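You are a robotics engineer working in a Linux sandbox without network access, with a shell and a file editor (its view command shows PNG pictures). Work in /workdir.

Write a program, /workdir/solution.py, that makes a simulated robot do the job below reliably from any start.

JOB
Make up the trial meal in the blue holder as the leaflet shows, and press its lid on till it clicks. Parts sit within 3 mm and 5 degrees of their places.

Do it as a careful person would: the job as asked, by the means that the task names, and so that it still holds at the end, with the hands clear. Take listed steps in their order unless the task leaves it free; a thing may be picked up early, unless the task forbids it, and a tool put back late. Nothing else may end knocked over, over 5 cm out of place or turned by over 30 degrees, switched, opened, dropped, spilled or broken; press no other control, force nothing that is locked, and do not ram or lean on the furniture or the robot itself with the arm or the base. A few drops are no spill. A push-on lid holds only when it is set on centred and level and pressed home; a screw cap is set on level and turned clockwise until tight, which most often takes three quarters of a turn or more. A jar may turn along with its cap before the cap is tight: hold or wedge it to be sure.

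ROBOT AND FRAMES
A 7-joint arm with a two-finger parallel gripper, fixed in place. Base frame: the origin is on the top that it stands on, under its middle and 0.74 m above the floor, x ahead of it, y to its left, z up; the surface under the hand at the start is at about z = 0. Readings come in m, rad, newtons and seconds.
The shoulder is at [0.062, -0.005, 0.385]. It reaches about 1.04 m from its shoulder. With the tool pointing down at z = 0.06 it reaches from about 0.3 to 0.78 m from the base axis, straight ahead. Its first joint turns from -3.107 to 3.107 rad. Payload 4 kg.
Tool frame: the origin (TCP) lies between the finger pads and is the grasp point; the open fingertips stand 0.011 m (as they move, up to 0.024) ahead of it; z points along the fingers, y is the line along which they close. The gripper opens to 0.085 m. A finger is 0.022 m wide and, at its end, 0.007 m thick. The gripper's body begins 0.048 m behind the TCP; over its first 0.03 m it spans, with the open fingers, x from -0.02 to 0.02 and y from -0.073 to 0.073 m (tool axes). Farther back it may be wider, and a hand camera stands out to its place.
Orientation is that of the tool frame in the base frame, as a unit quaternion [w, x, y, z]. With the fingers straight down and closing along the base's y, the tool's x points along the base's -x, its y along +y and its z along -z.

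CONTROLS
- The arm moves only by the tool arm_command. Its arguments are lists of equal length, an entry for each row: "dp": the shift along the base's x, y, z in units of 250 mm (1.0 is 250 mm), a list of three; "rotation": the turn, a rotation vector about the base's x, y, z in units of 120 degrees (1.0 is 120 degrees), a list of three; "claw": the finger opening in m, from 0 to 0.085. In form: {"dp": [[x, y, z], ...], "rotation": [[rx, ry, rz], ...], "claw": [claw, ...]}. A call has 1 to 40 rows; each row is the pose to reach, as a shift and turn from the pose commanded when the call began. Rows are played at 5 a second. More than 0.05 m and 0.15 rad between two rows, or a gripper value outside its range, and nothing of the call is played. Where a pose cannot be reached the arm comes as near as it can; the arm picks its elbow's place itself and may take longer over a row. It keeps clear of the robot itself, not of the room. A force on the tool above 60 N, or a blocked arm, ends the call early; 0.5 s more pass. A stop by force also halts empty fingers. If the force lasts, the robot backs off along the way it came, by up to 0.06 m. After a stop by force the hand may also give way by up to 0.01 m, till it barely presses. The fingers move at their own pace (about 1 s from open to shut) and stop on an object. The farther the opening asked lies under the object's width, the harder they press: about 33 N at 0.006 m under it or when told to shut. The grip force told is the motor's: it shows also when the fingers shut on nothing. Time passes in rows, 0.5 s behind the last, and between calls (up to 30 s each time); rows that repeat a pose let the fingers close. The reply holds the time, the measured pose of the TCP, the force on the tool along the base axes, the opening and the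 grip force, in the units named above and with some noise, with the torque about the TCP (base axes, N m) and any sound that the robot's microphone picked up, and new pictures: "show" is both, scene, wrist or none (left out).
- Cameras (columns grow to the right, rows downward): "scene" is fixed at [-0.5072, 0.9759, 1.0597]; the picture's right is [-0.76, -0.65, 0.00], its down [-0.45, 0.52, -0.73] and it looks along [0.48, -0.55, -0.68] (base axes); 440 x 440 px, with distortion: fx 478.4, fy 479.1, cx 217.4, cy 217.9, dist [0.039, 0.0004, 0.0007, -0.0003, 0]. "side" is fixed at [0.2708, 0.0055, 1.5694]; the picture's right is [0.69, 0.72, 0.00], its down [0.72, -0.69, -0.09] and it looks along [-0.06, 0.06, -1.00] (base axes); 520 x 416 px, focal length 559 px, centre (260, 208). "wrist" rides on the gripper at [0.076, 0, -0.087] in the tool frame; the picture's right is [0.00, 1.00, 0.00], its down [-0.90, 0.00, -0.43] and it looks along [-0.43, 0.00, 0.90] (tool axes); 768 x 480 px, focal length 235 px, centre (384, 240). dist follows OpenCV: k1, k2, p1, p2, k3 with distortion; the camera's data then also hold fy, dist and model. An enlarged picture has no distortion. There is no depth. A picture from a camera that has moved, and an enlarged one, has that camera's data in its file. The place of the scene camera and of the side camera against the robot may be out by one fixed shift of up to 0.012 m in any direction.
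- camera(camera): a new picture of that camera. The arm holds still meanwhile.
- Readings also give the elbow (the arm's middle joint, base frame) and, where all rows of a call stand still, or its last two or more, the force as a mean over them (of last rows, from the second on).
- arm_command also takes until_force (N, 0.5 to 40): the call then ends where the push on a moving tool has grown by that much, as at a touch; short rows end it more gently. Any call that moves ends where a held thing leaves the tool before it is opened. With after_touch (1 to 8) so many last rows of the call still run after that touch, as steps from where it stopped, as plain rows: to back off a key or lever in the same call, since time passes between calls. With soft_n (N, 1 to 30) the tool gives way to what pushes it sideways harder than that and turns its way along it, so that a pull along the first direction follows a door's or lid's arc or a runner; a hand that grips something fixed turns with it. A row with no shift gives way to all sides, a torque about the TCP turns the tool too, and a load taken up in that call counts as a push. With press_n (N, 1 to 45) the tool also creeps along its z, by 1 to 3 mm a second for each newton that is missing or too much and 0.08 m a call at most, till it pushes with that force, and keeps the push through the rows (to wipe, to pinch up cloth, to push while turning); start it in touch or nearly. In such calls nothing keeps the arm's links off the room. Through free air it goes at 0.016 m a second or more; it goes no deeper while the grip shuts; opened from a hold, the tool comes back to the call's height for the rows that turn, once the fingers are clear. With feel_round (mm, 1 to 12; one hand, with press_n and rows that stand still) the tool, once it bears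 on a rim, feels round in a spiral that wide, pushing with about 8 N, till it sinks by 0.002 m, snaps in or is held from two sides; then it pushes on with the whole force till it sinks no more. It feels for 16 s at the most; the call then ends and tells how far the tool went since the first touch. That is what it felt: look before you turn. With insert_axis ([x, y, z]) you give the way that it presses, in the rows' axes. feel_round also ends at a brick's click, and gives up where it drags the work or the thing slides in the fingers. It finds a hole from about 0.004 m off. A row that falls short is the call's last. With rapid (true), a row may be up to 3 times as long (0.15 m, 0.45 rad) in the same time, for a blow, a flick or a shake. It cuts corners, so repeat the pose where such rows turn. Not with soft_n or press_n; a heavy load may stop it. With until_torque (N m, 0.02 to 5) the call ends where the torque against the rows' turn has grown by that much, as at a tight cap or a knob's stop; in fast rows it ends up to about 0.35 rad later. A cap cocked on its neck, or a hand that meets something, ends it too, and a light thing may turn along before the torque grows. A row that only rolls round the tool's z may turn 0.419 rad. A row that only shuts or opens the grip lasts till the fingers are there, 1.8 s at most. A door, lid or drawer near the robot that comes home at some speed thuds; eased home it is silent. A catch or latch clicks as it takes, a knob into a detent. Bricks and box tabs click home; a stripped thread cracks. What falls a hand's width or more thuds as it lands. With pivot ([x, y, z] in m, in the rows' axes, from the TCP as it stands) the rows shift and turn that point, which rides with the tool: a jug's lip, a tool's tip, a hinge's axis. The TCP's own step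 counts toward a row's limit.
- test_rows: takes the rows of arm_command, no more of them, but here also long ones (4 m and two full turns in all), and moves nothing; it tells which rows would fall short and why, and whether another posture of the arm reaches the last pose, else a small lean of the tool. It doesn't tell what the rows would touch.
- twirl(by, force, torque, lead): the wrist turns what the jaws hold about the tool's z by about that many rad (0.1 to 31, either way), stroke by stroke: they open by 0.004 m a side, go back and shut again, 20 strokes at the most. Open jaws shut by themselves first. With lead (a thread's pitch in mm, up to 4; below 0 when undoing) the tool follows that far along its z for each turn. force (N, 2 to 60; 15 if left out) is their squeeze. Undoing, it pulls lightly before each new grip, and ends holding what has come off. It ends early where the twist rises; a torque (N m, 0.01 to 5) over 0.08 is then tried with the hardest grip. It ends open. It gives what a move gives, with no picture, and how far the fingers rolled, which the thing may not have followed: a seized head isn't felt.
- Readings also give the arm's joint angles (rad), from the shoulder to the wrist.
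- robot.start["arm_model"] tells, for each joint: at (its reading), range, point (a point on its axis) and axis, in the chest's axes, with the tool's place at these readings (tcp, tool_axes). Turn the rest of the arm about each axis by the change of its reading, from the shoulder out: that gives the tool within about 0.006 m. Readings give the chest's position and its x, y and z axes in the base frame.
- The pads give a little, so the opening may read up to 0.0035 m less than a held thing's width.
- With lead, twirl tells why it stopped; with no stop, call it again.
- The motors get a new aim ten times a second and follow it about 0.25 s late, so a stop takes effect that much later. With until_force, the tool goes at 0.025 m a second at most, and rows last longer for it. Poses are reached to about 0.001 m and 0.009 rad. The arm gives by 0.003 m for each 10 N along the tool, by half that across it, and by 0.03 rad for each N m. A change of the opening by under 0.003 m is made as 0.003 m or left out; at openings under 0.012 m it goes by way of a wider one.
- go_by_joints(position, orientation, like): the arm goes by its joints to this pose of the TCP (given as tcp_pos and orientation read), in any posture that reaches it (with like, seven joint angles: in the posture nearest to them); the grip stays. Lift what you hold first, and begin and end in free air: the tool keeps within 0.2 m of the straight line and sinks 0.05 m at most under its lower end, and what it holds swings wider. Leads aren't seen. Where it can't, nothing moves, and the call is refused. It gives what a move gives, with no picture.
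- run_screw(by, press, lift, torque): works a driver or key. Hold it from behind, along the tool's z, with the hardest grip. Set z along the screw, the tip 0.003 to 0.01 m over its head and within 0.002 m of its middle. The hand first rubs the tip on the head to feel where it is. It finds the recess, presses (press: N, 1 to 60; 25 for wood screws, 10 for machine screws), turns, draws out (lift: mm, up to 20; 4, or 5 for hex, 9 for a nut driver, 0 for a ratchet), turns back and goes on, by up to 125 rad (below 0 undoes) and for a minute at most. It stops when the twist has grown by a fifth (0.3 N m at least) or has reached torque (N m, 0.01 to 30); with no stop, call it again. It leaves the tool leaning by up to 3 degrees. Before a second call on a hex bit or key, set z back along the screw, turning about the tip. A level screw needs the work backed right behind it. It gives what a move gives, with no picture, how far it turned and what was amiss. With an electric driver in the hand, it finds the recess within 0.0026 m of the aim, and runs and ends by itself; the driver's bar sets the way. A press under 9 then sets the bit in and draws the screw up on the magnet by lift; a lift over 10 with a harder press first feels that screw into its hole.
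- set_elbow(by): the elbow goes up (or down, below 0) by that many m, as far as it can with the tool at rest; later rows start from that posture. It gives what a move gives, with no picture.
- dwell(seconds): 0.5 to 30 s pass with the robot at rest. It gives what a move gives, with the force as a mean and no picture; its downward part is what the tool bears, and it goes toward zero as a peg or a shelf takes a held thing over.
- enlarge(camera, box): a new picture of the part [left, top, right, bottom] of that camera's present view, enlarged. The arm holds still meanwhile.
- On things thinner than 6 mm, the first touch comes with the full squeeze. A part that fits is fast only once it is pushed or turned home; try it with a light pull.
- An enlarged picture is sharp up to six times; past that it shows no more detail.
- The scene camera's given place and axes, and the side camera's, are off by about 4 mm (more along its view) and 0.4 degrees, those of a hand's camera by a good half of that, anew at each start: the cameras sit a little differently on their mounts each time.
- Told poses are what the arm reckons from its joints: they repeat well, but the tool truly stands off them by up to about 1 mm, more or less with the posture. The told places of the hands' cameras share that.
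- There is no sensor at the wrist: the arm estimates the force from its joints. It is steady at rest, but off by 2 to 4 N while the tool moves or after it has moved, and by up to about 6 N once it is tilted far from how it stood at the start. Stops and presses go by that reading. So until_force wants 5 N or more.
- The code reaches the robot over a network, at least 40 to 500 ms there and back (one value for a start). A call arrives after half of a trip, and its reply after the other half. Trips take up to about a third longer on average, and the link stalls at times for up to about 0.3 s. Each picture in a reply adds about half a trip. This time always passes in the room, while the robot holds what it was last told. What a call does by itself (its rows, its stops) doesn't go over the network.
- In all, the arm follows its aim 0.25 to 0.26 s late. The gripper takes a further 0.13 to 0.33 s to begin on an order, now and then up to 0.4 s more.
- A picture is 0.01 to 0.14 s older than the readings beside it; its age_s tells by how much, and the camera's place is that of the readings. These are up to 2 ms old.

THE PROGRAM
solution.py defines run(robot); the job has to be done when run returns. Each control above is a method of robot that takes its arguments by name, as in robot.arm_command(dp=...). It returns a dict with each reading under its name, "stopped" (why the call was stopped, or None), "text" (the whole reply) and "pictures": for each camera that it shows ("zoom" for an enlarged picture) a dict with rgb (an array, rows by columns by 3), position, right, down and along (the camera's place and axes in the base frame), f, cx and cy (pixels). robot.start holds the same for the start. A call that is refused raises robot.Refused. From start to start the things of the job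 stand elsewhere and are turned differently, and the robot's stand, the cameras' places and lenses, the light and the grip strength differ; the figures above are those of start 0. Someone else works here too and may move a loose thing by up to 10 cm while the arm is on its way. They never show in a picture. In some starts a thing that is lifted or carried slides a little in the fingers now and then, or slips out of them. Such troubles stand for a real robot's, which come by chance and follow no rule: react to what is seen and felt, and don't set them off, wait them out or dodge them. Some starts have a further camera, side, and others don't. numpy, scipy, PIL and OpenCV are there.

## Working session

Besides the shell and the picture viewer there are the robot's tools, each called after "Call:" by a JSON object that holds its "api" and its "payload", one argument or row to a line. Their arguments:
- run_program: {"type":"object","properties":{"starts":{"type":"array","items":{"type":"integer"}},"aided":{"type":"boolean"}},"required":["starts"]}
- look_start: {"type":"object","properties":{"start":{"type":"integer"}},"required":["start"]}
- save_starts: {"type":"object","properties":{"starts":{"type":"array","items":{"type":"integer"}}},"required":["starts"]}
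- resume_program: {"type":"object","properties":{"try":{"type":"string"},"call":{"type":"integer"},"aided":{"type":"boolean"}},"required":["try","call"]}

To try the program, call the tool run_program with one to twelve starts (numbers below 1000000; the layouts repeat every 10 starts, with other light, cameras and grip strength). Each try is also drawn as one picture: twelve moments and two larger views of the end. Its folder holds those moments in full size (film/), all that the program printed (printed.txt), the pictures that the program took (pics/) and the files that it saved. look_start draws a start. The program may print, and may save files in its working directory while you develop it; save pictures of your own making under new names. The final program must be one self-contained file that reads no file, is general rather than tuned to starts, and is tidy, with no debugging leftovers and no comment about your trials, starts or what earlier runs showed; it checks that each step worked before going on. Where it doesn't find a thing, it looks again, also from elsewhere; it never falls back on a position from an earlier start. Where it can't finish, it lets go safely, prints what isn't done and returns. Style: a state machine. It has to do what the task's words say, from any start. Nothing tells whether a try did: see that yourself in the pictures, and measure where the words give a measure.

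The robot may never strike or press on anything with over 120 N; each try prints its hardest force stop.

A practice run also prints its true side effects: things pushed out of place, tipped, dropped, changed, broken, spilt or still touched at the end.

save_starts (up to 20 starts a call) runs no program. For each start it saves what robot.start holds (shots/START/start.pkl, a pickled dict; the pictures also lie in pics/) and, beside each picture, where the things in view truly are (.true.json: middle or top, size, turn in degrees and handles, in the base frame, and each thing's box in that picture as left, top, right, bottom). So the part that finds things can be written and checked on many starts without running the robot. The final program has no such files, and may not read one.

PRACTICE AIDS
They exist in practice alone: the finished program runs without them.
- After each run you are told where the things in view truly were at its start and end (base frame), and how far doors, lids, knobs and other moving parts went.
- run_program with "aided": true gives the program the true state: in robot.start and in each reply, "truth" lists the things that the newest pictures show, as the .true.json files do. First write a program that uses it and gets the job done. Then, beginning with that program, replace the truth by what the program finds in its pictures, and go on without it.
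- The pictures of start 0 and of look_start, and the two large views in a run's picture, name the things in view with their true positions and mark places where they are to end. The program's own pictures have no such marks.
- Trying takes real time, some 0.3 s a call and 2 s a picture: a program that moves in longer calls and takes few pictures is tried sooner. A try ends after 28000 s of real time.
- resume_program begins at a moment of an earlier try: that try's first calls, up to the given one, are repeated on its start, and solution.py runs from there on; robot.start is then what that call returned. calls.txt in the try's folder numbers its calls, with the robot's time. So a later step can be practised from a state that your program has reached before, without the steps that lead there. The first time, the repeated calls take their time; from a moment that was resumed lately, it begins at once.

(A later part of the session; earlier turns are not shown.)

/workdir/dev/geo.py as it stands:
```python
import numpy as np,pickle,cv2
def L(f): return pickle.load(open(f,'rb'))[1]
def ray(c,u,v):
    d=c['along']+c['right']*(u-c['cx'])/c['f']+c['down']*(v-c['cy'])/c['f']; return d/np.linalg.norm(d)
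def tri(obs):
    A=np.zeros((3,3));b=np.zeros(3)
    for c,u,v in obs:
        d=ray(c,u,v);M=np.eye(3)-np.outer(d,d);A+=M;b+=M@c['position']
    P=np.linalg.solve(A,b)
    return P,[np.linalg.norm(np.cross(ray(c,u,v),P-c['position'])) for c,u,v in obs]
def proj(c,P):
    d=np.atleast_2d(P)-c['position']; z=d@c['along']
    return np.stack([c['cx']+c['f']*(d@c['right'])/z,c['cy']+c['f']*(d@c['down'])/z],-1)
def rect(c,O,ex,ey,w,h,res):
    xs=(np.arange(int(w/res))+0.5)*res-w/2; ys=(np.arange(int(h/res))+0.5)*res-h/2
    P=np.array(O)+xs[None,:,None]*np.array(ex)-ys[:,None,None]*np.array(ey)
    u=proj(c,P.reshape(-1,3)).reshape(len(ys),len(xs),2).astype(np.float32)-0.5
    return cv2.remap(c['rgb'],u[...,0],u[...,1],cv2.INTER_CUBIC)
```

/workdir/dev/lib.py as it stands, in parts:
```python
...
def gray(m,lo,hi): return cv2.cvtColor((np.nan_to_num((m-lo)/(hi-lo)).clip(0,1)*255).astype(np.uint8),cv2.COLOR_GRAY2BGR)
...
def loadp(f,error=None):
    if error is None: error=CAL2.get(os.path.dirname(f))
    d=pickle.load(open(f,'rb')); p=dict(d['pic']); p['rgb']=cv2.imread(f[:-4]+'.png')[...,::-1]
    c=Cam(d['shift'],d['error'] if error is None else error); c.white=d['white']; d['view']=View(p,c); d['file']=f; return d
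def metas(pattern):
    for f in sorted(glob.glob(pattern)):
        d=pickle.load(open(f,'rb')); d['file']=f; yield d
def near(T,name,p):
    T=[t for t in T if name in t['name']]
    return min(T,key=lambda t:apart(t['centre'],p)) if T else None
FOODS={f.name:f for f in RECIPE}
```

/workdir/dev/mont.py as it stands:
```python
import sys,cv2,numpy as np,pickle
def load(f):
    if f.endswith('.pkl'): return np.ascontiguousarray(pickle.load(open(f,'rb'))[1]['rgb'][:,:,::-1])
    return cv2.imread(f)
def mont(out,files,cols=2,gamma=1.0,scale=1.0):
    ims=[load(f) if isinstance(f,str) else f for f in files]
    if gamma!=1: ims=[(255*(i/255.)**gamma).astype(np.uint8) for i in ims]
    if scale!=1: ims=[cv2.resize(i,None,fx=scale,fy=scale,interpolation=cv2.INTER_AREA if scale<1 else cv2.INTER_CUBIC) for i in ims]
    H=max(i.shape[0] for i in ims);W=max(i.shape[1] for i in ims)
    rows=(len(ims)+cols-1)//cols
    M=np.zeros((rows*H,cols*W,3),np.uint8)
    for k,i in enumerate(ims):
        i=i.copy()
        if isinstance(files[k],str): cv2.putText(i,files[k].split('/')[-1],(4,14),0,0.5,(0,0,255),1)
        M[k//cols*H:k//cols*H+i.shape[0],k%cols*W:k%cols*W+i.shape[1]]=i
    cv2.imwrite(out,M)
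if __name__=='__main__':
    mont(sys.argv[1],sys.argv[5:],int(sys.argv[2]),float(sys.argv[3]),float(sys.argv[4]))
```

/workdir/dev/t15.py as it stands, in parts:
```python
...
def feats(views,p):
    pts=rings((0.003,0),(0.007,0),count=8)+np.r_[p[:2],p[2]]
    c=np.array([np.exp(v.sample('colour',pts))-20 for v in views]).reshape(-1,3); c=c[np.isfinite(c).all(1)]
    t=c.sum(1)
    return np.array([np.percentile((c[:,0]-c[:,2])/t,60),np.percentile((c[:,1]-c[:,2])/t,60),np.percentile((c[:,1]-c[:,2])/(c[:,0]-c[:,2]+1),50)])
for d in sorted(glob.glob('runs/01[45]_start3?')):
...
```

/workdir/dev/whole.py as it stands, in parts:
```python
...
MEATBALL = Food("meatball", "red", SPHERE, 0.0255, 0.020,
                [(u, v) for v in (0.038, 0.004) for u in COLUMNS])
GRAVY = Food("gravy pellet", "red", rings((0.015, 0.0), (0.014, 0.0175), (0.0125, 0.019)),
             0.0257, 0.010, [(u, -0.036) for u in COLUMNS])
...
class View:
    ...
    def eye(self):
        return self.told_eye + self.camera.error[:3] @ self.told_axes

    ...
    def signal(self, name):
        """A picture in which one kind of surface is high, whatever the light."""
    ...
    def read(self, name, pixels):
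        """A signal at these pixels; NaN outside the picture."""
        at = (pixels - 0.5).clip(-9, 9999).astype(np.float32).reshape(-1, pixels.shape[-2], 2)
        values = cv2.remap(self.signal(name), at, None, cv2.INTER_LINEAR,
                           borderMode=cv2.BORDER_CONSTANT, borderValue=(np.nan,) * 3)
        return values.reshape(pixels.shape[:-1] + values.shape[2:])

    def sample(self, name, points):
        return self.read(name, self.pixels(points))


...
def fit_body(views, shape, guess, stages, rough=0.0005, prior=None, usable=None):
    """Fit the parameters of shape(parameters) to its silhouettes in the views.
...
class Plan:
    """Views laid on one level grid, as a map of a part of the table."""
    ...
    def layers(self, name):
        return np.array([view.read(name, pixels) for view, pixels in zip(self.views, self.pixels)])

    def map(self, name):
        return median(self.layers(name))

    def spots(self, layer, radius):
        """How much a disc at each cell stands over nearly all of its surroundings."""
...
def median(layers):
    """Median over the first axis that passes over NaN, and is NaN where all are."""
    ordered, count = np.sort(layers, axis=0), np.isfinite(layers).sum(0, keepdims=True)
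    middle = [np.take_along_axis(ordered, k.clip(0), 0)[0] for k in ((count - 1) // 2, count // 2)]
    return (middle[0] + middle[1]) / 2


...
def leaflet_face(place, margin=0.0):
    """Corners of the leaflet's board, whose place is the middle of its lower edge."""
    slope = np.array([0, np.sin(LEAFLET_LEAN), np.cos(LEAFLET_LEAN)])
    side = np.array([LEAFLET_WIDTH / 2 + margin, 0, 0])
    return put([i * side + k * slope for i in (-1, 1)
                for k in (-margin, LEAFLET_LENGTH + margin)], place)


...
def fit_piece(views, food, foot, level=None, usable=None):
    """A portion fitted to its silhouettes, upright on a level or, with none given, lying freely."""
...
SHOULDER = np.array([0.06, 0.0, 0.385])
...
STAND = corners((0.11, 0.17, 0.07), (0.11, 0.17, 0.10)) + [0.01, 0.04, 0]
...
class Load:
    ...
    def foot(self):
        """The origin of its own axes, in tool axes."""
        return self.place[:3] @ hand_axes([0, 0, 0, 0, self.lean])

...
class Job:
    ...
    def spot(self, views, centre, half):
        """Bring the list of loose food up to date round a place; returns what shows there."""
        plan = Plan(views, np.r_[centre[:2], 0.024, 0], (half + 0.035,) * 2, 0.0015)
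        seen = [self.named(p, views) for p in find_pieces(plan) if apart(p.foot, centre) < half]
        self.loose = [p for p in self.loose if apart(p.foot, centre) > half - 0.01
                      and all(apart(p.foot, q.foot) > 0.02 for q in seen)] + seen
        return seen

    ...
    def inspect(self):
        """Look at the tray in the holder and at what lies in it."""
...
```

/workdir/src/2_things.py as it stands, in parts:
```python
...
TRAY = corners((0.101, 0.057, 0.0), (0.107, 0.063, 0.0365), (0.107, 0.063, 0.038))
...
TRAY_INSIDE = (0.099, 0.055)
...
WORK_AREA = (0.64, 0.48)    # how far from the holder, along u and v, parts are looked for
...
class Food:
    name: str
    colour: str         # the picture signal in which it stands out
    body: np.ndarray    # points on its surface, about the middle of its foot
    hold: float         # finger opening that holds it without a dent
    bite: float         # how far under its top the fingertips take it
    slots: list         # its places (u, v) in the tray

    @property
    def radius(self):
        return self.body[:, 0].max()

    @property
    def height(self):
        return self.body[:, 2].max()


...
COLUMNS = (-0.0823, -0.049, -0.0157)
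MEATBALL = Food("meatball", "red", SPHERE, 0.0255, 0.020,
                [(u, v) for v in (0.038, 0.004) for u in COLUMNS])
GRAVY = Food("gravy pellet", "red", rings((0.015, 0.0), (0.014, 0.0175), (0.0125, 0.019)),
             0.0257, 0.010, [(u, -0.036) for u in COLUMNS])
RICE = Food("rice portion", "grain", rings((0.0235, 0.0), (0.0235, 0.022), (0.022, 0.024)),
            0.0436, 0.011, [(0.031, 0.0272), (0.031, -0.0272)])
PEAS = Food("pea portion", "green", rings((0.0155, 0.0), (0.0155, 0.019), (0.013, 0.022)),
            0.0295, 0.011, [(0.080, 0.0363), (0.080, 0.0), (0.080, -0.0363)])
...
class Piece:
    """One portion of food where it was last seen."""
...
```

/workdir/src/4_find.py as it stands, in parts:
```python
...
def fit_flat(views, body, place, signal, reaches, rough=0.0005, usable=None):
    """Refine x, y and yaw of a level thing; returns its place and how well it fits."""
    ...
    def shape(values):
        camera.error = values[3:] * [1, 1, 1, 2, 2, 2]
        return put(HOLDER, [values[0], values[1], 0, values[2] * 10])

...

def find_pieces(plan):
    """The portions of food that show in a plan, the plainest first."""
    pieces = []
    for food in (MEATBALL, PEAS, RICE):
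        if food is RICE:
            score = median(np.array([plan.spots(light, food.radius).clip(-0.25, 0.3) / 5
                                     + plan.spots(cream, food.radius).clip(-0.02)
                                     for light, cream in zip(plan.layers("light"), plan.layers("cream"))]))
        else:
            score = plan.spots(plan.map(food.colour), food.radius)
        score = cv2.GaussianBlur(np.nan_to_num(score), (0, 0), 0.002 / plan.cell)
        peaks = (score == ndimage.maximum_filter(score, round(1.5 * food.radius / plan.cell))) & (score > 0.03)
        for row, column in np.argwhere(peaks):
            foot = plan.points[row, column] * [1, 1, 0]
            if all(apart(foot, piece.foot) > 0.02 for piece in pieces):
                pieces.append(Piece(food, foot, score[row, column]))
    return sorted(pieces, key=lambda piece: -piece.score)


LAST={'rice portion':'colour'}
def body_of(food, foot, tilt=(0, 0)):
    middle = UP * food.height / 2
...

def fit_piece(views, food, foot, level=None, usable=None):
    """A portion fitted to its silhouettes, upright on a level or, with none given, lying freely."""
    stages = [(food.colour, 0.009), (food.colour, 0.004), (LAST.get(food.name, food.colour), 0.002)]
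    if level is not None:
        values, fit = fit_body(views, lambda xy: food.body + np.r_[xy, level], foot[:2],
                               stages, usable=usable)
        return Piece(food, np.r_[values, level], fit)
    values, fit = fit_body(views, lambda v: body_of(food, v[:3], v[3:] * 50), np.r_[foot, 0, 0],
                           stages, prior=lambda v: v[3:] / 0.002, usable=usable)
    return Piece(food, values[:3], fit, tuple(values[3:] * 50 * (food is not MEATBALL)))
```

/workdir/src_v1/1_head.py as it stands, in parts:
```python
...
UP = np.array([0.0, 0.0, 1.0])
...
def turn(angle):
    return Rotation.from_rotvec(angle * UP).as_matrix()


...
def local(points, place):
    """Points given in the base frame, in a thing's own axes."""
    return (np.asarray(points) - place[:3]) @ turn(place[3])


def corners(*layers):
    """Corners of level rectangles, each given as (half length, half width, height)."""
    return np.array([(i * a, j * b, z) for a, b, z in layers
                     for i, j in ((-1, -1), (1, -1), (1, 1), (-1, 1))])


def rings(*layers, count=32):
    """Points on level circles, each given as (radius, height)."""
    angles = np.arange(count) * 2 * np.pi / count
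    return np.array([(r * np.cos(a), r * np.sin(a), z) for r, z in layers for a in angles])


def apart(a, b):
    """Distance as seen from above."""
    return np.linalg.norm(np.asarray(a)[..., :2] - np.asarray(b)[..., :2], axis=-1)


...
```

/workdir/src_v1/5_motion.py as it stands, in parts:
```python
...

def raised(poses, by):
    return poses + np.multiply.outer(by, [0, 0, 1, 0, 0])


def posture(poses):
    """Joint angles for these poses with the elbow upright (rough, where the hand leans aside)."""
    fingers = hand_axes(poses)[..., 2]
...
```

```bash
cd /workdir; sed -i 's/np.percentile((c\[:,0\]-c\[:,2\])\/t,60),np.percentile((c\[:,1\]-c\[:,2\])\/t,60)/np.percentile((c[:,0]-c[:,2])\/t,90),np.percentile((c[:,1]-c[:,2])\/t,90)/; s/rings((0.003,0),(0.007,0),count=8)/rings((0.004,0),(0.008,0),(0.011,0),count=12)/' dev/t15.py; python3 dev/t15.py | cut -c1-150; cat > dev/t16.py <<'EOF'
from lib import *
R={}
for d in sys.argv[1:]:
    M=list(metas(d+'/p*.pkl'))
    for i,m in enumerate(M):
        if 'place_food' in m['file'] and all('fetch_food' in M[i-k]['file'] for k in (1,2,3)) and FOODS[m['food']].colour=='red':
            food=FOODS[m['food']]; j=i-3
            t=near(M[i-2]['truth'],food.name,M[i-2]['foot']); 
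            V=[loadp(M[k]['file'])['view'] for k in (j,i-2)]
            g=np.r_[t['centre'][:2],0.005]
            a,b=[fit_piece(V,f,g) for f in (MEATBALL,GRAVY)]
            R.setdefault(food.name,[]).append((a.score,b.score,np.hypot(*b.tilt),b.foot[2]-t['foot_top_z'][0]))
for f,a in R.items(): a=np.array(a); print(f,np.percentile(a,[0,10,50,90,100],axis=0).T, np.sort(a[:,0]-a[:,1]))
EOF
python3 dev/t16.py runs/01[45]_start3?
```

```text
30 survey ball 0.28-0.33 0.09-0.14 0.32-0.33 gravy 0.39-0.40 0.15-0.15 0.36-0.36 | close ball 0.31-0.33 0.10-0.12 0.32-0.32 gravy 0.37-0.43 0.14-0.16 
31 survey ball 0.26-0.32 0.09-0.14 0.31-0.34 gravy 0.33-0.37 0.13-0.14 0.34-0.38 | close ball 0.30-0.31 0.10-0.11 0.32-0.33 gravy 0.38-0.41 0.14-0.15 
32 survey ball 0.29-0.34 0.10-0.15 0.33-0.34 gravy 0.39-0.40 0.15-0.15 0.35-0.37 | close ball 0.32-0.34 0.11-0.12 0.32-0.34 gravy 0.40-0.41 0.15-0.16 
33 survey ball 0.29-0.31 0.10-0.12 0.31-0.33 gravy 0.36-0.39 0.14-0.14 0.35-0.37 | close ball 0.30-0.32 0.10-0.11 0.32-0.33 gravy 0.38-0.40 0.14-0.16 
34 survey ball 0.27-0.30 0.09-0.11 0.31-0.33 gravy 0.35-0.38 0.13-0.15 0.34-0.35 | close ball 0.31-0.32 0.10-0.11 0.32-0.33 gravy 0.35-0.40 0.13-0.15 
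35 survey ball 0.27-0.32 0.09-0.12 0.32-0.35 gravy 0.34-0.37 0.13-0.14 0.35-0.37 | close ball 0.30-0.33 0.11-0.12 0.32-0.34 gravy -
36 survey ball 0.29-0.34 0.10-0.15 0.34-0.35 gravy 0.35-0.37 0.14-0.15 0.38-0.39 | close ball 0.31-0.33 0.11-0.12 0.33-0.34 gravy -
37 survey ball 0.28-0.33 0.10-0.16 0.33-0.36 gravy 0.37-0.40 0.15-0.15 0.36-0.38 | close ball 0.31-0.32 0.11-0.12 0.34-0.34 gravy -
38 survey ball 0.29-0.32 0.10-0.13 0.33-0.34 gravy 0.37-0.39 0.14-0.15 0.35-0.36 | close ball 0.32-0.34 0.11-0.12 0.33-0.34 gravy -
39 survey ball 0.28-0.33 0.09-0.16 0.30-0.33 gravy 0.35-0.38 0.13-0.14 0.34-0.35 | close ball 0.31-0.32 0.10-0.11 0.31-0.32 gravy 0.35-0.40 0.13-0.15 
meatball [[0.975 0.993 1.    1.    1.   ]
 [0.617 0.735 0.792 0.968 1.   ]
 [0.044 0.118 0.197 0.281 0.38 ]
 [0.003 0.004 0.005 0.006 0.014]] [-0.008  0.     0.     0.017  0.025  0.025  0.058  0.075  0.083  0.092  0.092  0.108  0.117  0.117  0.117  0.125  0.15   0.15   0.158  0.175  0.183  0.183  0.192  0.192  0.2    0.2    0.2    0.208
  0.208  0.208  0.208  0.217  0.217  0.217  0.225  0.225  0.225  0.225  0.233  0.233  0.233  0.242  0.242  0.242  0.242  0.258  0.258  0.267  0.267  0.275  0.325  0.375  0.383]
gravy pellet [[ 0.642  0.692  0.758  0.808  0.842]
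 [ 0.883  0.967  0.992  1.     1.   ]
 [ 0.031  0.034  0.049  0.086  0.091]
 [-0.002 -0.001 -0.001 -0.     0.001]] [-0.35  -0.283 -0.283 -0.275 -0.275 -0.275 -0.25  -0.242 -0.242 -0.233 -0.217 -0.217 -0.208 -0.192 -0.192 -0.183 -0.183 -0.133]
```

```bash
cd /workdir; python3 - <<'EOF'
p='src/4_find.py'; s=open(p).read()
a=s.index("def find_pieces("); b=s.index("LAST={")
s=s[:a]+'''def peaks_of(plan, scores, least):
    """Pieces at the peaks of each food's map of scores, the plainest first."""
    peaks, pieces = [], []
    for food, score in scores.items():
        score = cv2.GaussianBlur(np.nan_to_num(score), (0, 0), 0.002 / plan.cell)
        highest = ndimage.maximum_filter(score, round(food.radius / plan.cell))
        peaks += [Piece(food, plan.points[row, column] * [1, 1, 0], score[row, column])
                  for row, column in np.argwhere((score == highest) & (score > least))]
    for peak in sorted(peaks, key=lambda peak: -peak.score):
        if all(apart(peak.foot, other.foot) > 0.7 * (peak.food.radius + other.food.radius)
               for other in pieces):
            pieces.append(peak)
            if peak.food is MEATBALL and redness(plan.views, peak.foot + UP * plan.place[2]) > 0.345:
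                peak.food = GRAVY
    return pieces


def redness(views, point):
    """How strong the colour round a point is; gravy's is stronger than meat's."""
    ring = rings((0.004, 0), (0.008, 0), (0.011, 0), count=12) + point
    r, g, b = np.concatenate([np.exp(view.sample("colour", ring)) - 20 for view in views]).T
    return np.nanpercentile(np.r_[(r - b) / (r + g + b + 1), 0], 90)


def find_pieces(plan, close):
    """The portions of food that lie on the table.  From afar, rice shows only as a pale spot."""
    scores = {food: plan.spots(plan.map(food.signal), food.radius)
              for food in (MEATBALL, PEAS) + (RICE,) * close}
    if not close:
        scores[RICE] = median(np.array([
            plan.spots(light, RICE.radius).clip(-0.25, 0.3) / 5
            + plan.spots(cream, RICE.radius).clip(-0.02)
            for light, cream in zip(plan.layers("light"), plan.layers("cream"))]))
    return peaks_of(plan, scores, 0.03)


def find_contents(views, tray):
    """The portions of food that lie in the tray, close as they may be to one another."""
    plan = Plan(views, raised(tray, 0.022), np.add(TRAY_INSIDE, 0.012), 0.001)
    red, green = plan.map("red") > 0.04, plan.map("green") > 0.02
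    pale = (plan.map("grain") > 0.03) & (plan.map("dark") < 0.7) & ~red & ~green
    scores = {}
    for food, mask in ((MEATBALL, red), (PEAS, green), (RICE, pale)):
        disc = cv2.getStructuringElement(cv2.MORPH_ELLIPSE, (round(2 * food.radius / plan.cell) | 1,) * 2)
        scores[food] = cv2.filter2D(mask * 1.0, -1, disc / disc.sum(), borderType=cv2.BORDER_CONSTANT)
    return [piece for piece in peaks_of(plan, scores, 0.5)
            if (np.abs(local(piece.foot, tray)[:2]) < TRAY_INSIDE).all()]


'''+s[b:]
s=s.replace("LAST={'rice portion':'colour'}\n","").replace("stages = [(food.colour, 0.009), (food.colour, 0.004), (LAST.get(food.name, food.colour), 0.002)]","stages = [(food.signal, 0.009), (food.signal, 0.004), (food.edge, 0.002)]")
open(p,'w').write(s)
p='src/2_things.py'; s=open(p).read()
s=s.replace("    colour: str         # the picture signal in which it stands out\n","    signal: str         # the picture signal in which it stands out\n    edge: str           # the one that gives its outline best\n")
s=s.replace('"meatball", "red"','"meatball", "red", "red"').replace('pellet", "red"','pellet", "red", "red"').replace('"grain",','"grain", "colour",').replace('"green",','"green", "green",')
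open(p,'w').write(s)
p='src/5_motion.py'; s=open(p).read()
s=s.replace('''def raised(poses, by):
    return poses + np.multiply.outer(by, [0, 0, 1, 0, 0])


''','')
open(p,'w').write(s)
p='src/1_head.py'; s=open(p).read()
s=s.replace('''def corners(''','''def raised(poses, by):
    """Poses or places, so much higher."""
    return poses + np.multiply.outer(by, np.eye(np.shape(poses)[-1])[2])


def corners(''')
open(p,'w').write(s)
EOF
cat > dev/t17.py <<'EOF'
from lib import *
R={}; n=0
for d in sys.argv[1:]:
    for m in metas(d+'/p*inspect.pkl'):
        v=loadp(m['file'])['view']; tt=near(m['truth'],'tray',m['tray']); true=np.r_[tt['centre'][:2],0.008,m['tray'][3]]
        tray,fit=fit_flat([v],TRAY,m['tray'],'dark',(0.005,0.002))
        P=find_contents([v],tray); T=[t for t in m['truth'] if any(k in t['name'] for k in FOODS) and (np.abs(local(t['centre'],true)[:2])<TRAY_INSIDE).all()]
        n+=1
        for t in T:
            p=min(P,key=lambda p:apart(p.foot,t['centre'])) if P else None
            if p is None or apart(p.foot,t['centre'])>0.008 or p.food.name not in t['name']: print(m['file'],'MISS',t['name'],t['centre'][2],t['tilt'],p and (p.food.name,apart(p.foot,t['centre']))); continue
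            P.remove(p); q=fit_piece([v],p.food,p.foot,0.012)
            e=((q.foot-tray[:3])-(np.array(t['centre'])-true[:3]))@turn(true[3])*1000
            if t['centre'][2]>0.03 or (t['tilt']>5 and p.food is not MEATBALL): print(m['file'],'HIGH',t['name'],t['centre'][2],t['tilt'],round(q.score,2),e[:2]); continue
            R.setdefault(p.food.name,[]).append(np.r_[e[:2],p.score,q.score,redness([v],q.foot+UP*0.018)])
        for p in P: print(m['file'],'EXTRA',p.food.name,p.score,local(p.foot,tray))
print(n)
for f,a in R.items(): a=np.array(a); print(f,len(a),'mean',a.mean(0),'std',a.std(0),'min',a.min(0),'max',a.max(0))
EOF
python3 dev/t17.py runs/01[45]_start3?
```

```text
runs/014_start31/p0308_inspect.pkl HIGH rice portion 0.035 90 0.71 [ 2.176 -5.031]
runs/014_start31/p0325_inspect.pkl HIGH rice portion 0.035 90 0.72 [ 1.194 -5.197]
runs/014_start31/p0347_inspect.pkl HIGH rice portion 0.035 90 0.64 [-8.266 -2.271]
runs/014_start31/p0369_inspect.pkl HIGH rice portion 0.035 90 0.71 [ 0.663 -4.307]
runs/015_start32/p0134_inspect.pkl MISS frozen meatball 0.027 0 ('gravy pellet', np.float64(0.0015203258846363163))
runs/015_start32/p0134_inspect.pkl EXTRA gravy pellet 0.9377036380395397 [-0.082  0.039 -0.008]
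runs/015_start32/p0331_inspect.pkl HIGH rice portion 0.048 0 0.62 [8.026 2.38 ]
runs/015_start32/p0331_inspect.pkl MISS rice portion 0.024 0 None
runs/015_start32/p0361_inspect.pkl HIGH rice portion 0.048 0 0.57 [ 8.406 -8.575]
runs/015_start32/p0361_inspect.pkl MISS rice portion 0.024 0 None
runs/015_start35/p0135_inspect.pkl HIGH frozen meatball 0.054 10 0.58 [-5.46   6.783]
runs/015_start35/p0135_inspect.pkl MISS frozen meatball 0.028 44 None
runs/015_start35/p0151_inspect.pkl MISS frozen meatball 0.027 0 ('meatball', np.float64(0.015229532447017547))
runs/015_start35/p0151_inspect.pkl MISS frozen meatball 0.05 45 ('meatball', np.float64(0.008478165351789697))
runs/015_start35/p0151_inspect.pkl EXTRA meatball 0.9955790179207405 [-0.07   0.045 -0.008]
runs/015_start36/p0071_inspect.pkl EXTRA meatball 0.6586351080672981 [-0.077 -0.031 -0.008]
runs/015_start36/p0087_inspect.pkl EXTRA meatball 0.7027276855670721 [-0.078 -0.031 -0.008]
runs/015_start36/p0107_inspect.pkl EXTRA meatball 0.7084614655069204 [-0.078 -0.032 -0.008]
runs/015_start36/p0125_inspect.pkl EXTRA meatball 0.6835659341736536 [-0.079 -0.033 -0.008]
runs/015_start36/p0147_inspect.pkl EXTRA meatball 0.7420640043163436 [-0.077 -0.032 -0.008]
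runs/015_start36/p0165_inspect.pkl MISS frozen meatball 0.057 0 ('meatball', np.float64(0.030955269804688046))
runs/015_start36/p0165_inspect.pkl EXTRA meatball 0.6301681250118549 [-0.079 -0.033 -0.008]
runs/015_start36/p0194_inspect.pkl MISS frozen meatball 0.057 0 ('meatball', np.float64(0.030608554581308664))
runs/015_start36/p0221_inspect.pkl MISS frozen meatball 0.057 0 ('meatball', np.float64(0.03096387101234515))
runs/015_start36/p0248_inspect.pkl MISS frozen meatball 0.057 0 ('meatball', np.float64(0.03068622842010517))
runs/015_start38/p0186_inspect.pkl HIGH frozen meatball 0.036 27 0.81 [-0.607 -1.943]
117
meatball 472 mean [-0.224  0.108  0.942  0.832  0.311] std [0.97  1.025 0.016 0.084 0.01 ] min [-5.37  -1.458  0.907  0.542  0.287] max [1.629 9.908 0.998 1.    0.338]
gravy pellet 120 mean [-0.461 -0.594  0.95   0.897  0.399] std [0.843 0.564 0.012 0.078 0.012] min [-2.569 -2.279  0.915  0.633  0.355] max [1.354 0.518 0.97  1.    0.422]
rice portion 35 mean [1.913 0.96  0.947 0.638 0.053] std [5.18  2.001 0.007 0.102 0.006] min [-11.159  -2.617   0.927   0.392   0.033] max [7.585 5.442 0.956 0.883 0.063]
pea portion 20 mean [0.934 0.256 0.942 0.79  0.096] std [0.754 0.507 0.047 0.076 0.013] min [-0.235 -0.424  0.843  0.633  0.071] max [2.007 1.201 0.992 0.908 0.12 ]
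```

```bash
cd /workdir; python3 - <<'EOF'
p='src/4_find.py'; s=open(p).read()
s=s.replace('plan.map("red") > 0.04','plan.map("red") > 0.06')
s=s.replace('''def fit_piece(views, food, foot, level=None, usable=None):''','''def fit_piece(views, food, foot, level=None, usable=None, stages=None):''')
s=s.replace("    stages = [(food.signal, 0.009)","    stages = stages or [(food.signal, 0.009)")
open(p,'w').write(s)
p='dev/t17.py'; s=open(p).read()
s=s.replace("q=fit_piece([v],p.food,p.foot,0.012)","sg=os.environ.get('SG') or p.food.signal.replace('grain','light'); q=fit_piece([v],p.food,p.foot,0.012,stages=[(p.food.signal.replace('grain','light'),0.005),(sg,0.0025)])")
s=s.replace("        n+=1\n","        n+=1\n        if any(t['centre'][2]>0.03 for t in T): continue\n")
open(p,'w').write(s)
EOF
python3 dev/t17.py runs/01[45]_start3?; SG=colour python3 dev/t17.py runs/01[45]_start3?
```

```text
runs/015_start32/p0134_inspect.pkl MISS frozen meatball 0.027 0 ('gravy pellet', np.float64(0.0015203258846363163))
runs/015_start32/p0134_inspect.pkl EXTRA gravy pellet 0.9180866129490913 [-0.082  0.039 -0.008]
117
meatball 408 mean [-0.144  0.009  0.923  0.802  0.31 ] std [0.843 0.534 0.015 0.099 0.01 ] min [-2.171 -1.459  0.886  0.458  0.287] max [1.73  1.18  0.96  1.    0.338]
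gravy pellet 102 mean [-0.36  -0.604  0.932  0.886  0.4  ] std [0.791 0.555 0.013 0.088 0.012] min [-2.05  -2.252  0.899  0.617  0.355] max [1.367 0.435 0.955 1.    0.421]
rice portion 31 mean [0.07  0.257 0.948 0.939 0.054] std [0.501 0.364 0.006 0.034 0.006] min [-0.763 -0.722  0.927  0.867  0.032] max [1.044 0.754 0.956 1.    0.063]
pea portion 14 mean [1.114 0.328 0.932 0.758 0.103] std [0.85  0.594 0.05  0.09  0.01 ] min [-0.24  -0.44   0.843  0.608  0.09 ] max [2.131 1.206 0.983 0.908 0.121]
runs/015_start32/p0134_inspect.pkl MISS frozen meatball 0.027 0 ('gravy pellet', np.float64(0.0015203258846363163))
runs/015_start32/p0134_inspect.pkl EXTRA gravy pellet 0.9180866129490913 [-0.082  0.039 -0.008]
117
meatball 408 mean [-0.102  0.208  0.923  0.856  0.311] std [0.649 0.524 0.015 0.069 0.01 ] min [-1.419 -1.309  0.886  0.617  0.29 ] max [1.247 1.732 0.96  1.    0.339]
gravy pellet 102 mean [-0.012  0.003  0.932  0.804  0.4  ] std [0.712 0.425 0.013 0.076 0.014] min [-3.43  -1.509  0.899  0.617  0.352] max [1.257 0.948 0.955 1.    0.422]
rice portion 31 mean [0.057 0.261 0.948 0.95  0.054] std [0.495 0.359 0.006 0.033 0.006] min [-0.767 -0.735  0.927  0.875  0.032] max [1.006 0.749 0.956 1.    0.063]
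pea portion 14 mean [0.324 0.224 0.932 0.747 0.101] std [0.83  0.349 0.05  0.058 0.01 ] min [-0.935 -0.362  0.843  0.642  0.086] max [1.401 0.657 0.983 0.85  0.118]
```

```bash
cd /workdir; sed -i 's/(food.edge, 0.002)\]/("colour", 0.002)]/' src/4_find.py; cat > dev/t18.py <<'EOF'
from lib import *
R={}
def beside(food):
    return lambda view,points: np.abs((points-view.tcp)@view.tool_axes[:,1])<0.75*food.radius
for d in sys.argv[1:]:
    M=list(metas(d+'/p*.pkl'))
    for i,m in enumerate(M):
        if 'place_food' in m['file'] and all('fetch_food' in M[i-k]['file'] for k in (1,2,3)):
            food=FOODS[m['food']]; j=i-3
            while 'fetch_food' in M[j-1]['file'] and M[j-1]['food']==m['food'] and M[j]['t']-M[j-1]['t']<8: j-=1
            t=near(M[i-2]['truth'],food.name,M[i-2]['foot']); 
            if t['tilt']>3 or t['foot_top_z'][0]>0.011: continue
            V=[loadp(M[k]['file'])['view'] for k in (j,i-2,i-1,i)]
            true=np.r_[t['centre'][:2],t['foot_top_z'][0]]
            lev=fit_piece(V[:2],food,true+0.001,true[2])
            off=(lev.foot-V[2].tcp)@V[2].tool_axes; off[1]=0
            row=[]
            for v,k in ((V[2],i-1),(V[3],i)):
                foot=v.tcp+v.tool_axes@off
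                for st in ([(food.signal,0.009),(food.signal,0.004),('colour',0.002)],[(food.signal,0.009),(food.signal,0.004)]):
                    vals,sc=fit_body([v],lambda x:food.body+foot+v.tool_axes[:,0]*x[0],[0.0],st,usable=beside(food))
                    row+=[vals[0]*1000,sc]
                tr=near(M[k]['truth'],food.name,foot); row.append((tr['centre']-foot-UP*food.height/2)@v.tool_axes[:,0]*1000)
            R.setdefault(food.name,[]).append(row+[row[5]-row[0],row[7]-row[2]])
print('grip: colour x,score, signal x,score, truth | hover same | diffs')
for f,a in R.items():
    a=np.array(a); print(f,len(a)); print(' mean',a.mean(0).round(1)); print(' std ',a.std(0).round(1)); print(' min ',a.min(0).round(1)); print(' max ',a.max(0).round(1))
EOF
python3 dev/t18.py runs/01[45]_start3?
```

```text
grip: colour x,score, signal x,score, truth | hover same | diffs
meatball 52
 mean [ 0.1  0.8 -0.1  1.  -0.3 -0.   0.9 -0.1  0.9 -0.3 -0.1  0. ]
 std  [0.5 0.1 0.4 0.  0.9 0.5 0.1 0.5 0.1 0.8 0.3 0.2]
 min  [-1.   0.5 -0.9  0.9 -2.4 -1.   0.7 -1.3  0.7 -2.1 -1.1 -0.7]
 max  [1.  1.  0.9 1.  2.  1.  1.  1.1 1.  1.7 0.7 0.5]
gravy pellet 18
 mean [ 0.2  0.9  0.1  1.  -0.4 -0.   1.   0.   1.  -0.2 -0.2 -0.1]
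 std  [0.5 0.1 0.4 0.1 0.7 0.3 0.  0.3 0.  1.  0.3 0.3]
 min  [-0.4  0.7 -0.4  0.7 -2.  -0.6  0.9 -0.5  1.  -2.1 -1.4 -1. ]
 max  [1.8 1.  1.5 1.  1.  0.5 1.  0.5 1.  1.5 0.2 0.2]
rice portion 12
 mean [-0.1  0.8  0.5  0.7 -0.1  0.8  0.8  0.4  0.5  0.6  0.8 -0.1]
 std  [0.3 0.4 0.8 0.4 1.  2.8 0.3 2.6 0.2 3.1 2.7 2.6]
 min  [-1.   0.  -1.1  0.  -2.  -0.9  0.  -1.4  0.  -1.6 -0.8 -2.7]
 max  [ 0.4  1.   1.6  1.   1.1  9.8  1.   8.4  0.8 10.5  9.6  7.7]
pea portion 10
 mean [-1.2  0.6 -1.1  0.5 -0.7 -0.7  0.6 -0.7  0.5 -0.6  0.4  0.4]
 std  [0.8 0.1 0.4 0.1 0.8 0.5 0.2 0.4 0.2 0.7 1.  0.6]
 min  [-2.4  0.4 -1.7  0.3 -2.2 -1.7  0.  -1.4  0.  -1.8 -1.  -0.1]
 max  [ 0.3  0.8 -0.6  0.6  0.6  0.   0.7  0.   0.7  0.7  2.4  1.7]
```

```bash
cd /workdir; python3 - <<'EOF'
p='src/2_things.py'; s=open(p).read()
s=s.replace("    edge: str           # the one that gives its outline best\n","").replace('"red", "red"','"red"').replace('"grain", "colour",','"grain",').replace('"green", "green",','"green",')
s=s.replace("rings((0.0155, 0.0), (0.0155, 0.019), (0.013, 0.022))","rings((0.013, 0.0), (0.0155, 0.003), (0.0155, 0.019), (0.013, 0.022))")
open(p,'w').write(s)
EOF
ls runs/010_start20 | head -20; sed -n 1,26p dev/t3.py; cat > dev/t19.py <<'EOF'
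from lib import *
for d in sorted(glob.glob('runs/01[45]_start3?')):
    M=list(metas(d+'/p*.pkl')); V=[loadp(m['file'])['view'] for m in M[:11]]
    for v in V: v.camera.white=M[-1]['white']
    T=list({(t['name'],tuple(t['centre'])):t for m in M[:11] for t in m['truth']}.values()); h=M[-1]['holder']
    foot = rings((0.07, 0.1), (0.07, 0.3), count=8) + SHOULDER * [1, 1, 0]
    plan=Plan(V,raised(h,0.024),WORK_AREA,0.0025,[STAND,foot,leaflet_face(M[-1]['leaflet'],0.006)])
    L=plan.layers('light'); C=plan.layers('cream')
    A=median(np.array([plan.spots(l, RICE.radius).clip(-0.25, 0.3) / 5+ plan.spots(c, RICE.radius).clip(-0.02) for l,c in zip(L,C)]))
    B=plan.spots(median(C),RICE.radius*0.9)
    out=[]
    for S in (A,B):
        P=peaks_of(plan,{RICE:S},0.008); P=[p for p in P if not any(apart(p.foot,t['centre'])<0.03 and 'rice' not in t['name'] and 'portion' in t['name'] or apart(p.foot,t['centre'])<0.03 and ('meat' in t['name'] or 'gravy' in t['name']) for t in T)]
        out.append(' '.join(('*' if apart(near(T,'rice',p.foot)['centre'],p.foot)<0.02 else '')+f'{p.score*1000:.0f}' for p in P[:9]))
    print(d[-2:],out)
    if d[-2:] in('30','35','39'): 
        cv2.imwrite(f'v/s{d[-2:]}.png',np.hstack([gray(median(C),-0.03,0.09),gray(A,0,0.1),gray(B,0,0.1)]))
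EOF
python3 dev/t19.py; python3 dev/mont.py v/a.png 1 1 1 v/s30.png v/s35.png v/s39.png
```

```text
calls.txt
film
film.png
fing0.pkl
fing1.pkl
fing2.pkl
fing30.pkl
full1.pkl
full3.pkl
holder0.pkl
holder1.pkl
holder2.pkl
lid0.pkl
lid1.pkl
lid2.pkl
pics
printed.txt
solution.py
sur0.pkl
sur1.pkl
from lib import *
cal=pickle.load(open('dev/cal.pkl','rb'))
LIDB=corners((0.1098,0.0658,0.004))
for s in range(20,30):
    cam=Cam(cal[s][0],cal[s][1][3:9]); V=[View(L(f'runs/010_start{s}/sur{k}.pkl'),cam) for k in range(1,6)]
    cam.white=white_of(V)
    for v in V: v.rgb[440:]=np.nan
    H=holder_of(s); t0=time.time(); T=truth_of(s)
    lf=find_leaflet(V,H); t1=time.time()
    print(s,cam.white,'leaflet',local(lf[:3],H),np.degrees(wrap(lf[3]-H[3])).round(),round(t1-t0,1))
    t=[t for t in T if 'tray' in t['name']][0]; pl=np.r_[t['centre'][:2],0,np.radians(t['yaw'])]
    W=[View(L(f'runs/010_start{s}/tray{k}.pkl'),cam) for k in range(3)]
    out=[]
    for ws in (W,W[:1],W[1:2],W[2:]):
        p,f=fit_flat(ws,TRAY,pl+[0.006,-0.005,0,0.05],'dark',(0.015,0.005,0.002)); p,r=tray_way_round(ws,p)
        out.append(f'{((p-pl)[:2]*1000).round(1)} {np.degrees(wrap(p[3]-pl[3])):.1f} f{f:.2f} r{r:.1f}')
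    print('   tray',' | '.join(out))
    t=[t for t in T if 'lid' in t['name']][0]; pl=np.r_[t['centre'][:2],0,np.radians(t['yaw'])]
    W=[View(L(f'runs/010_start{s}/lid{k}.pkl'),cam) for k in range(3)]
    t0=time.time()
    P=Plan(W,pl+[0.03,0.02,0.004,0.3],(0.2,0.2),0.0015); plain=(P.map('tint')<0.15)&(P.map('dark')<0.8)
    p0,sc=find_lid(P,plain); out=[]
    for ws in (W,W[:1],W[1:2],W[2:]):
        p,f=fit_flat(ws,LIDB,p0,'line',(0.008,0.006),0.0007)
        out.append(f'{((p-pl)[:2]*1000).round(1)} {np.degrees(wrap(2*(p[3]-pl[3]))/2):.1f} f{f:.2f}')
    print('   lid',((p0-pl)[:2]*1000).round(1),round(float(sc),3),' | '.join(out),round(time.time()-t0,1))
30 ['*146 *54 51 39 38 38 26 20', '*87 *69 12 10']
31 ['*157 *45 37 29 25 24 23 21 20', '*98 *57 12 11 10 8']
32 ['*149 *100 39 38 34 19 15 9 8', '*94 *68 16 15 12 10 10 9']
33 ['*151 *91 36 35 30 21 20 14 14', '*98 *61 18 14 13 11 11 9']
34 ['*165 *114 57 38 36 23 10 8', '*105 *75 14 11 11 8']
35 ['*119 *57 50 36 31 19 19 17 13', '*59 *31 11 10']
36 ['*148 *76 36 13 11 9 9 8 8', '*84 *49 20 18 11 10 8']
37 ['*96 *94 33 31 18 16 11 8 8', '*69 *65 11 11 10 10 9 9 9']
38 ['*103 *99 40 38 36 30 20 19 10', '*73 *70 24 18 11 9 8']
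39 ['*144 *96 30 19 13 13 11 11 10', '*85 *49 8']
```

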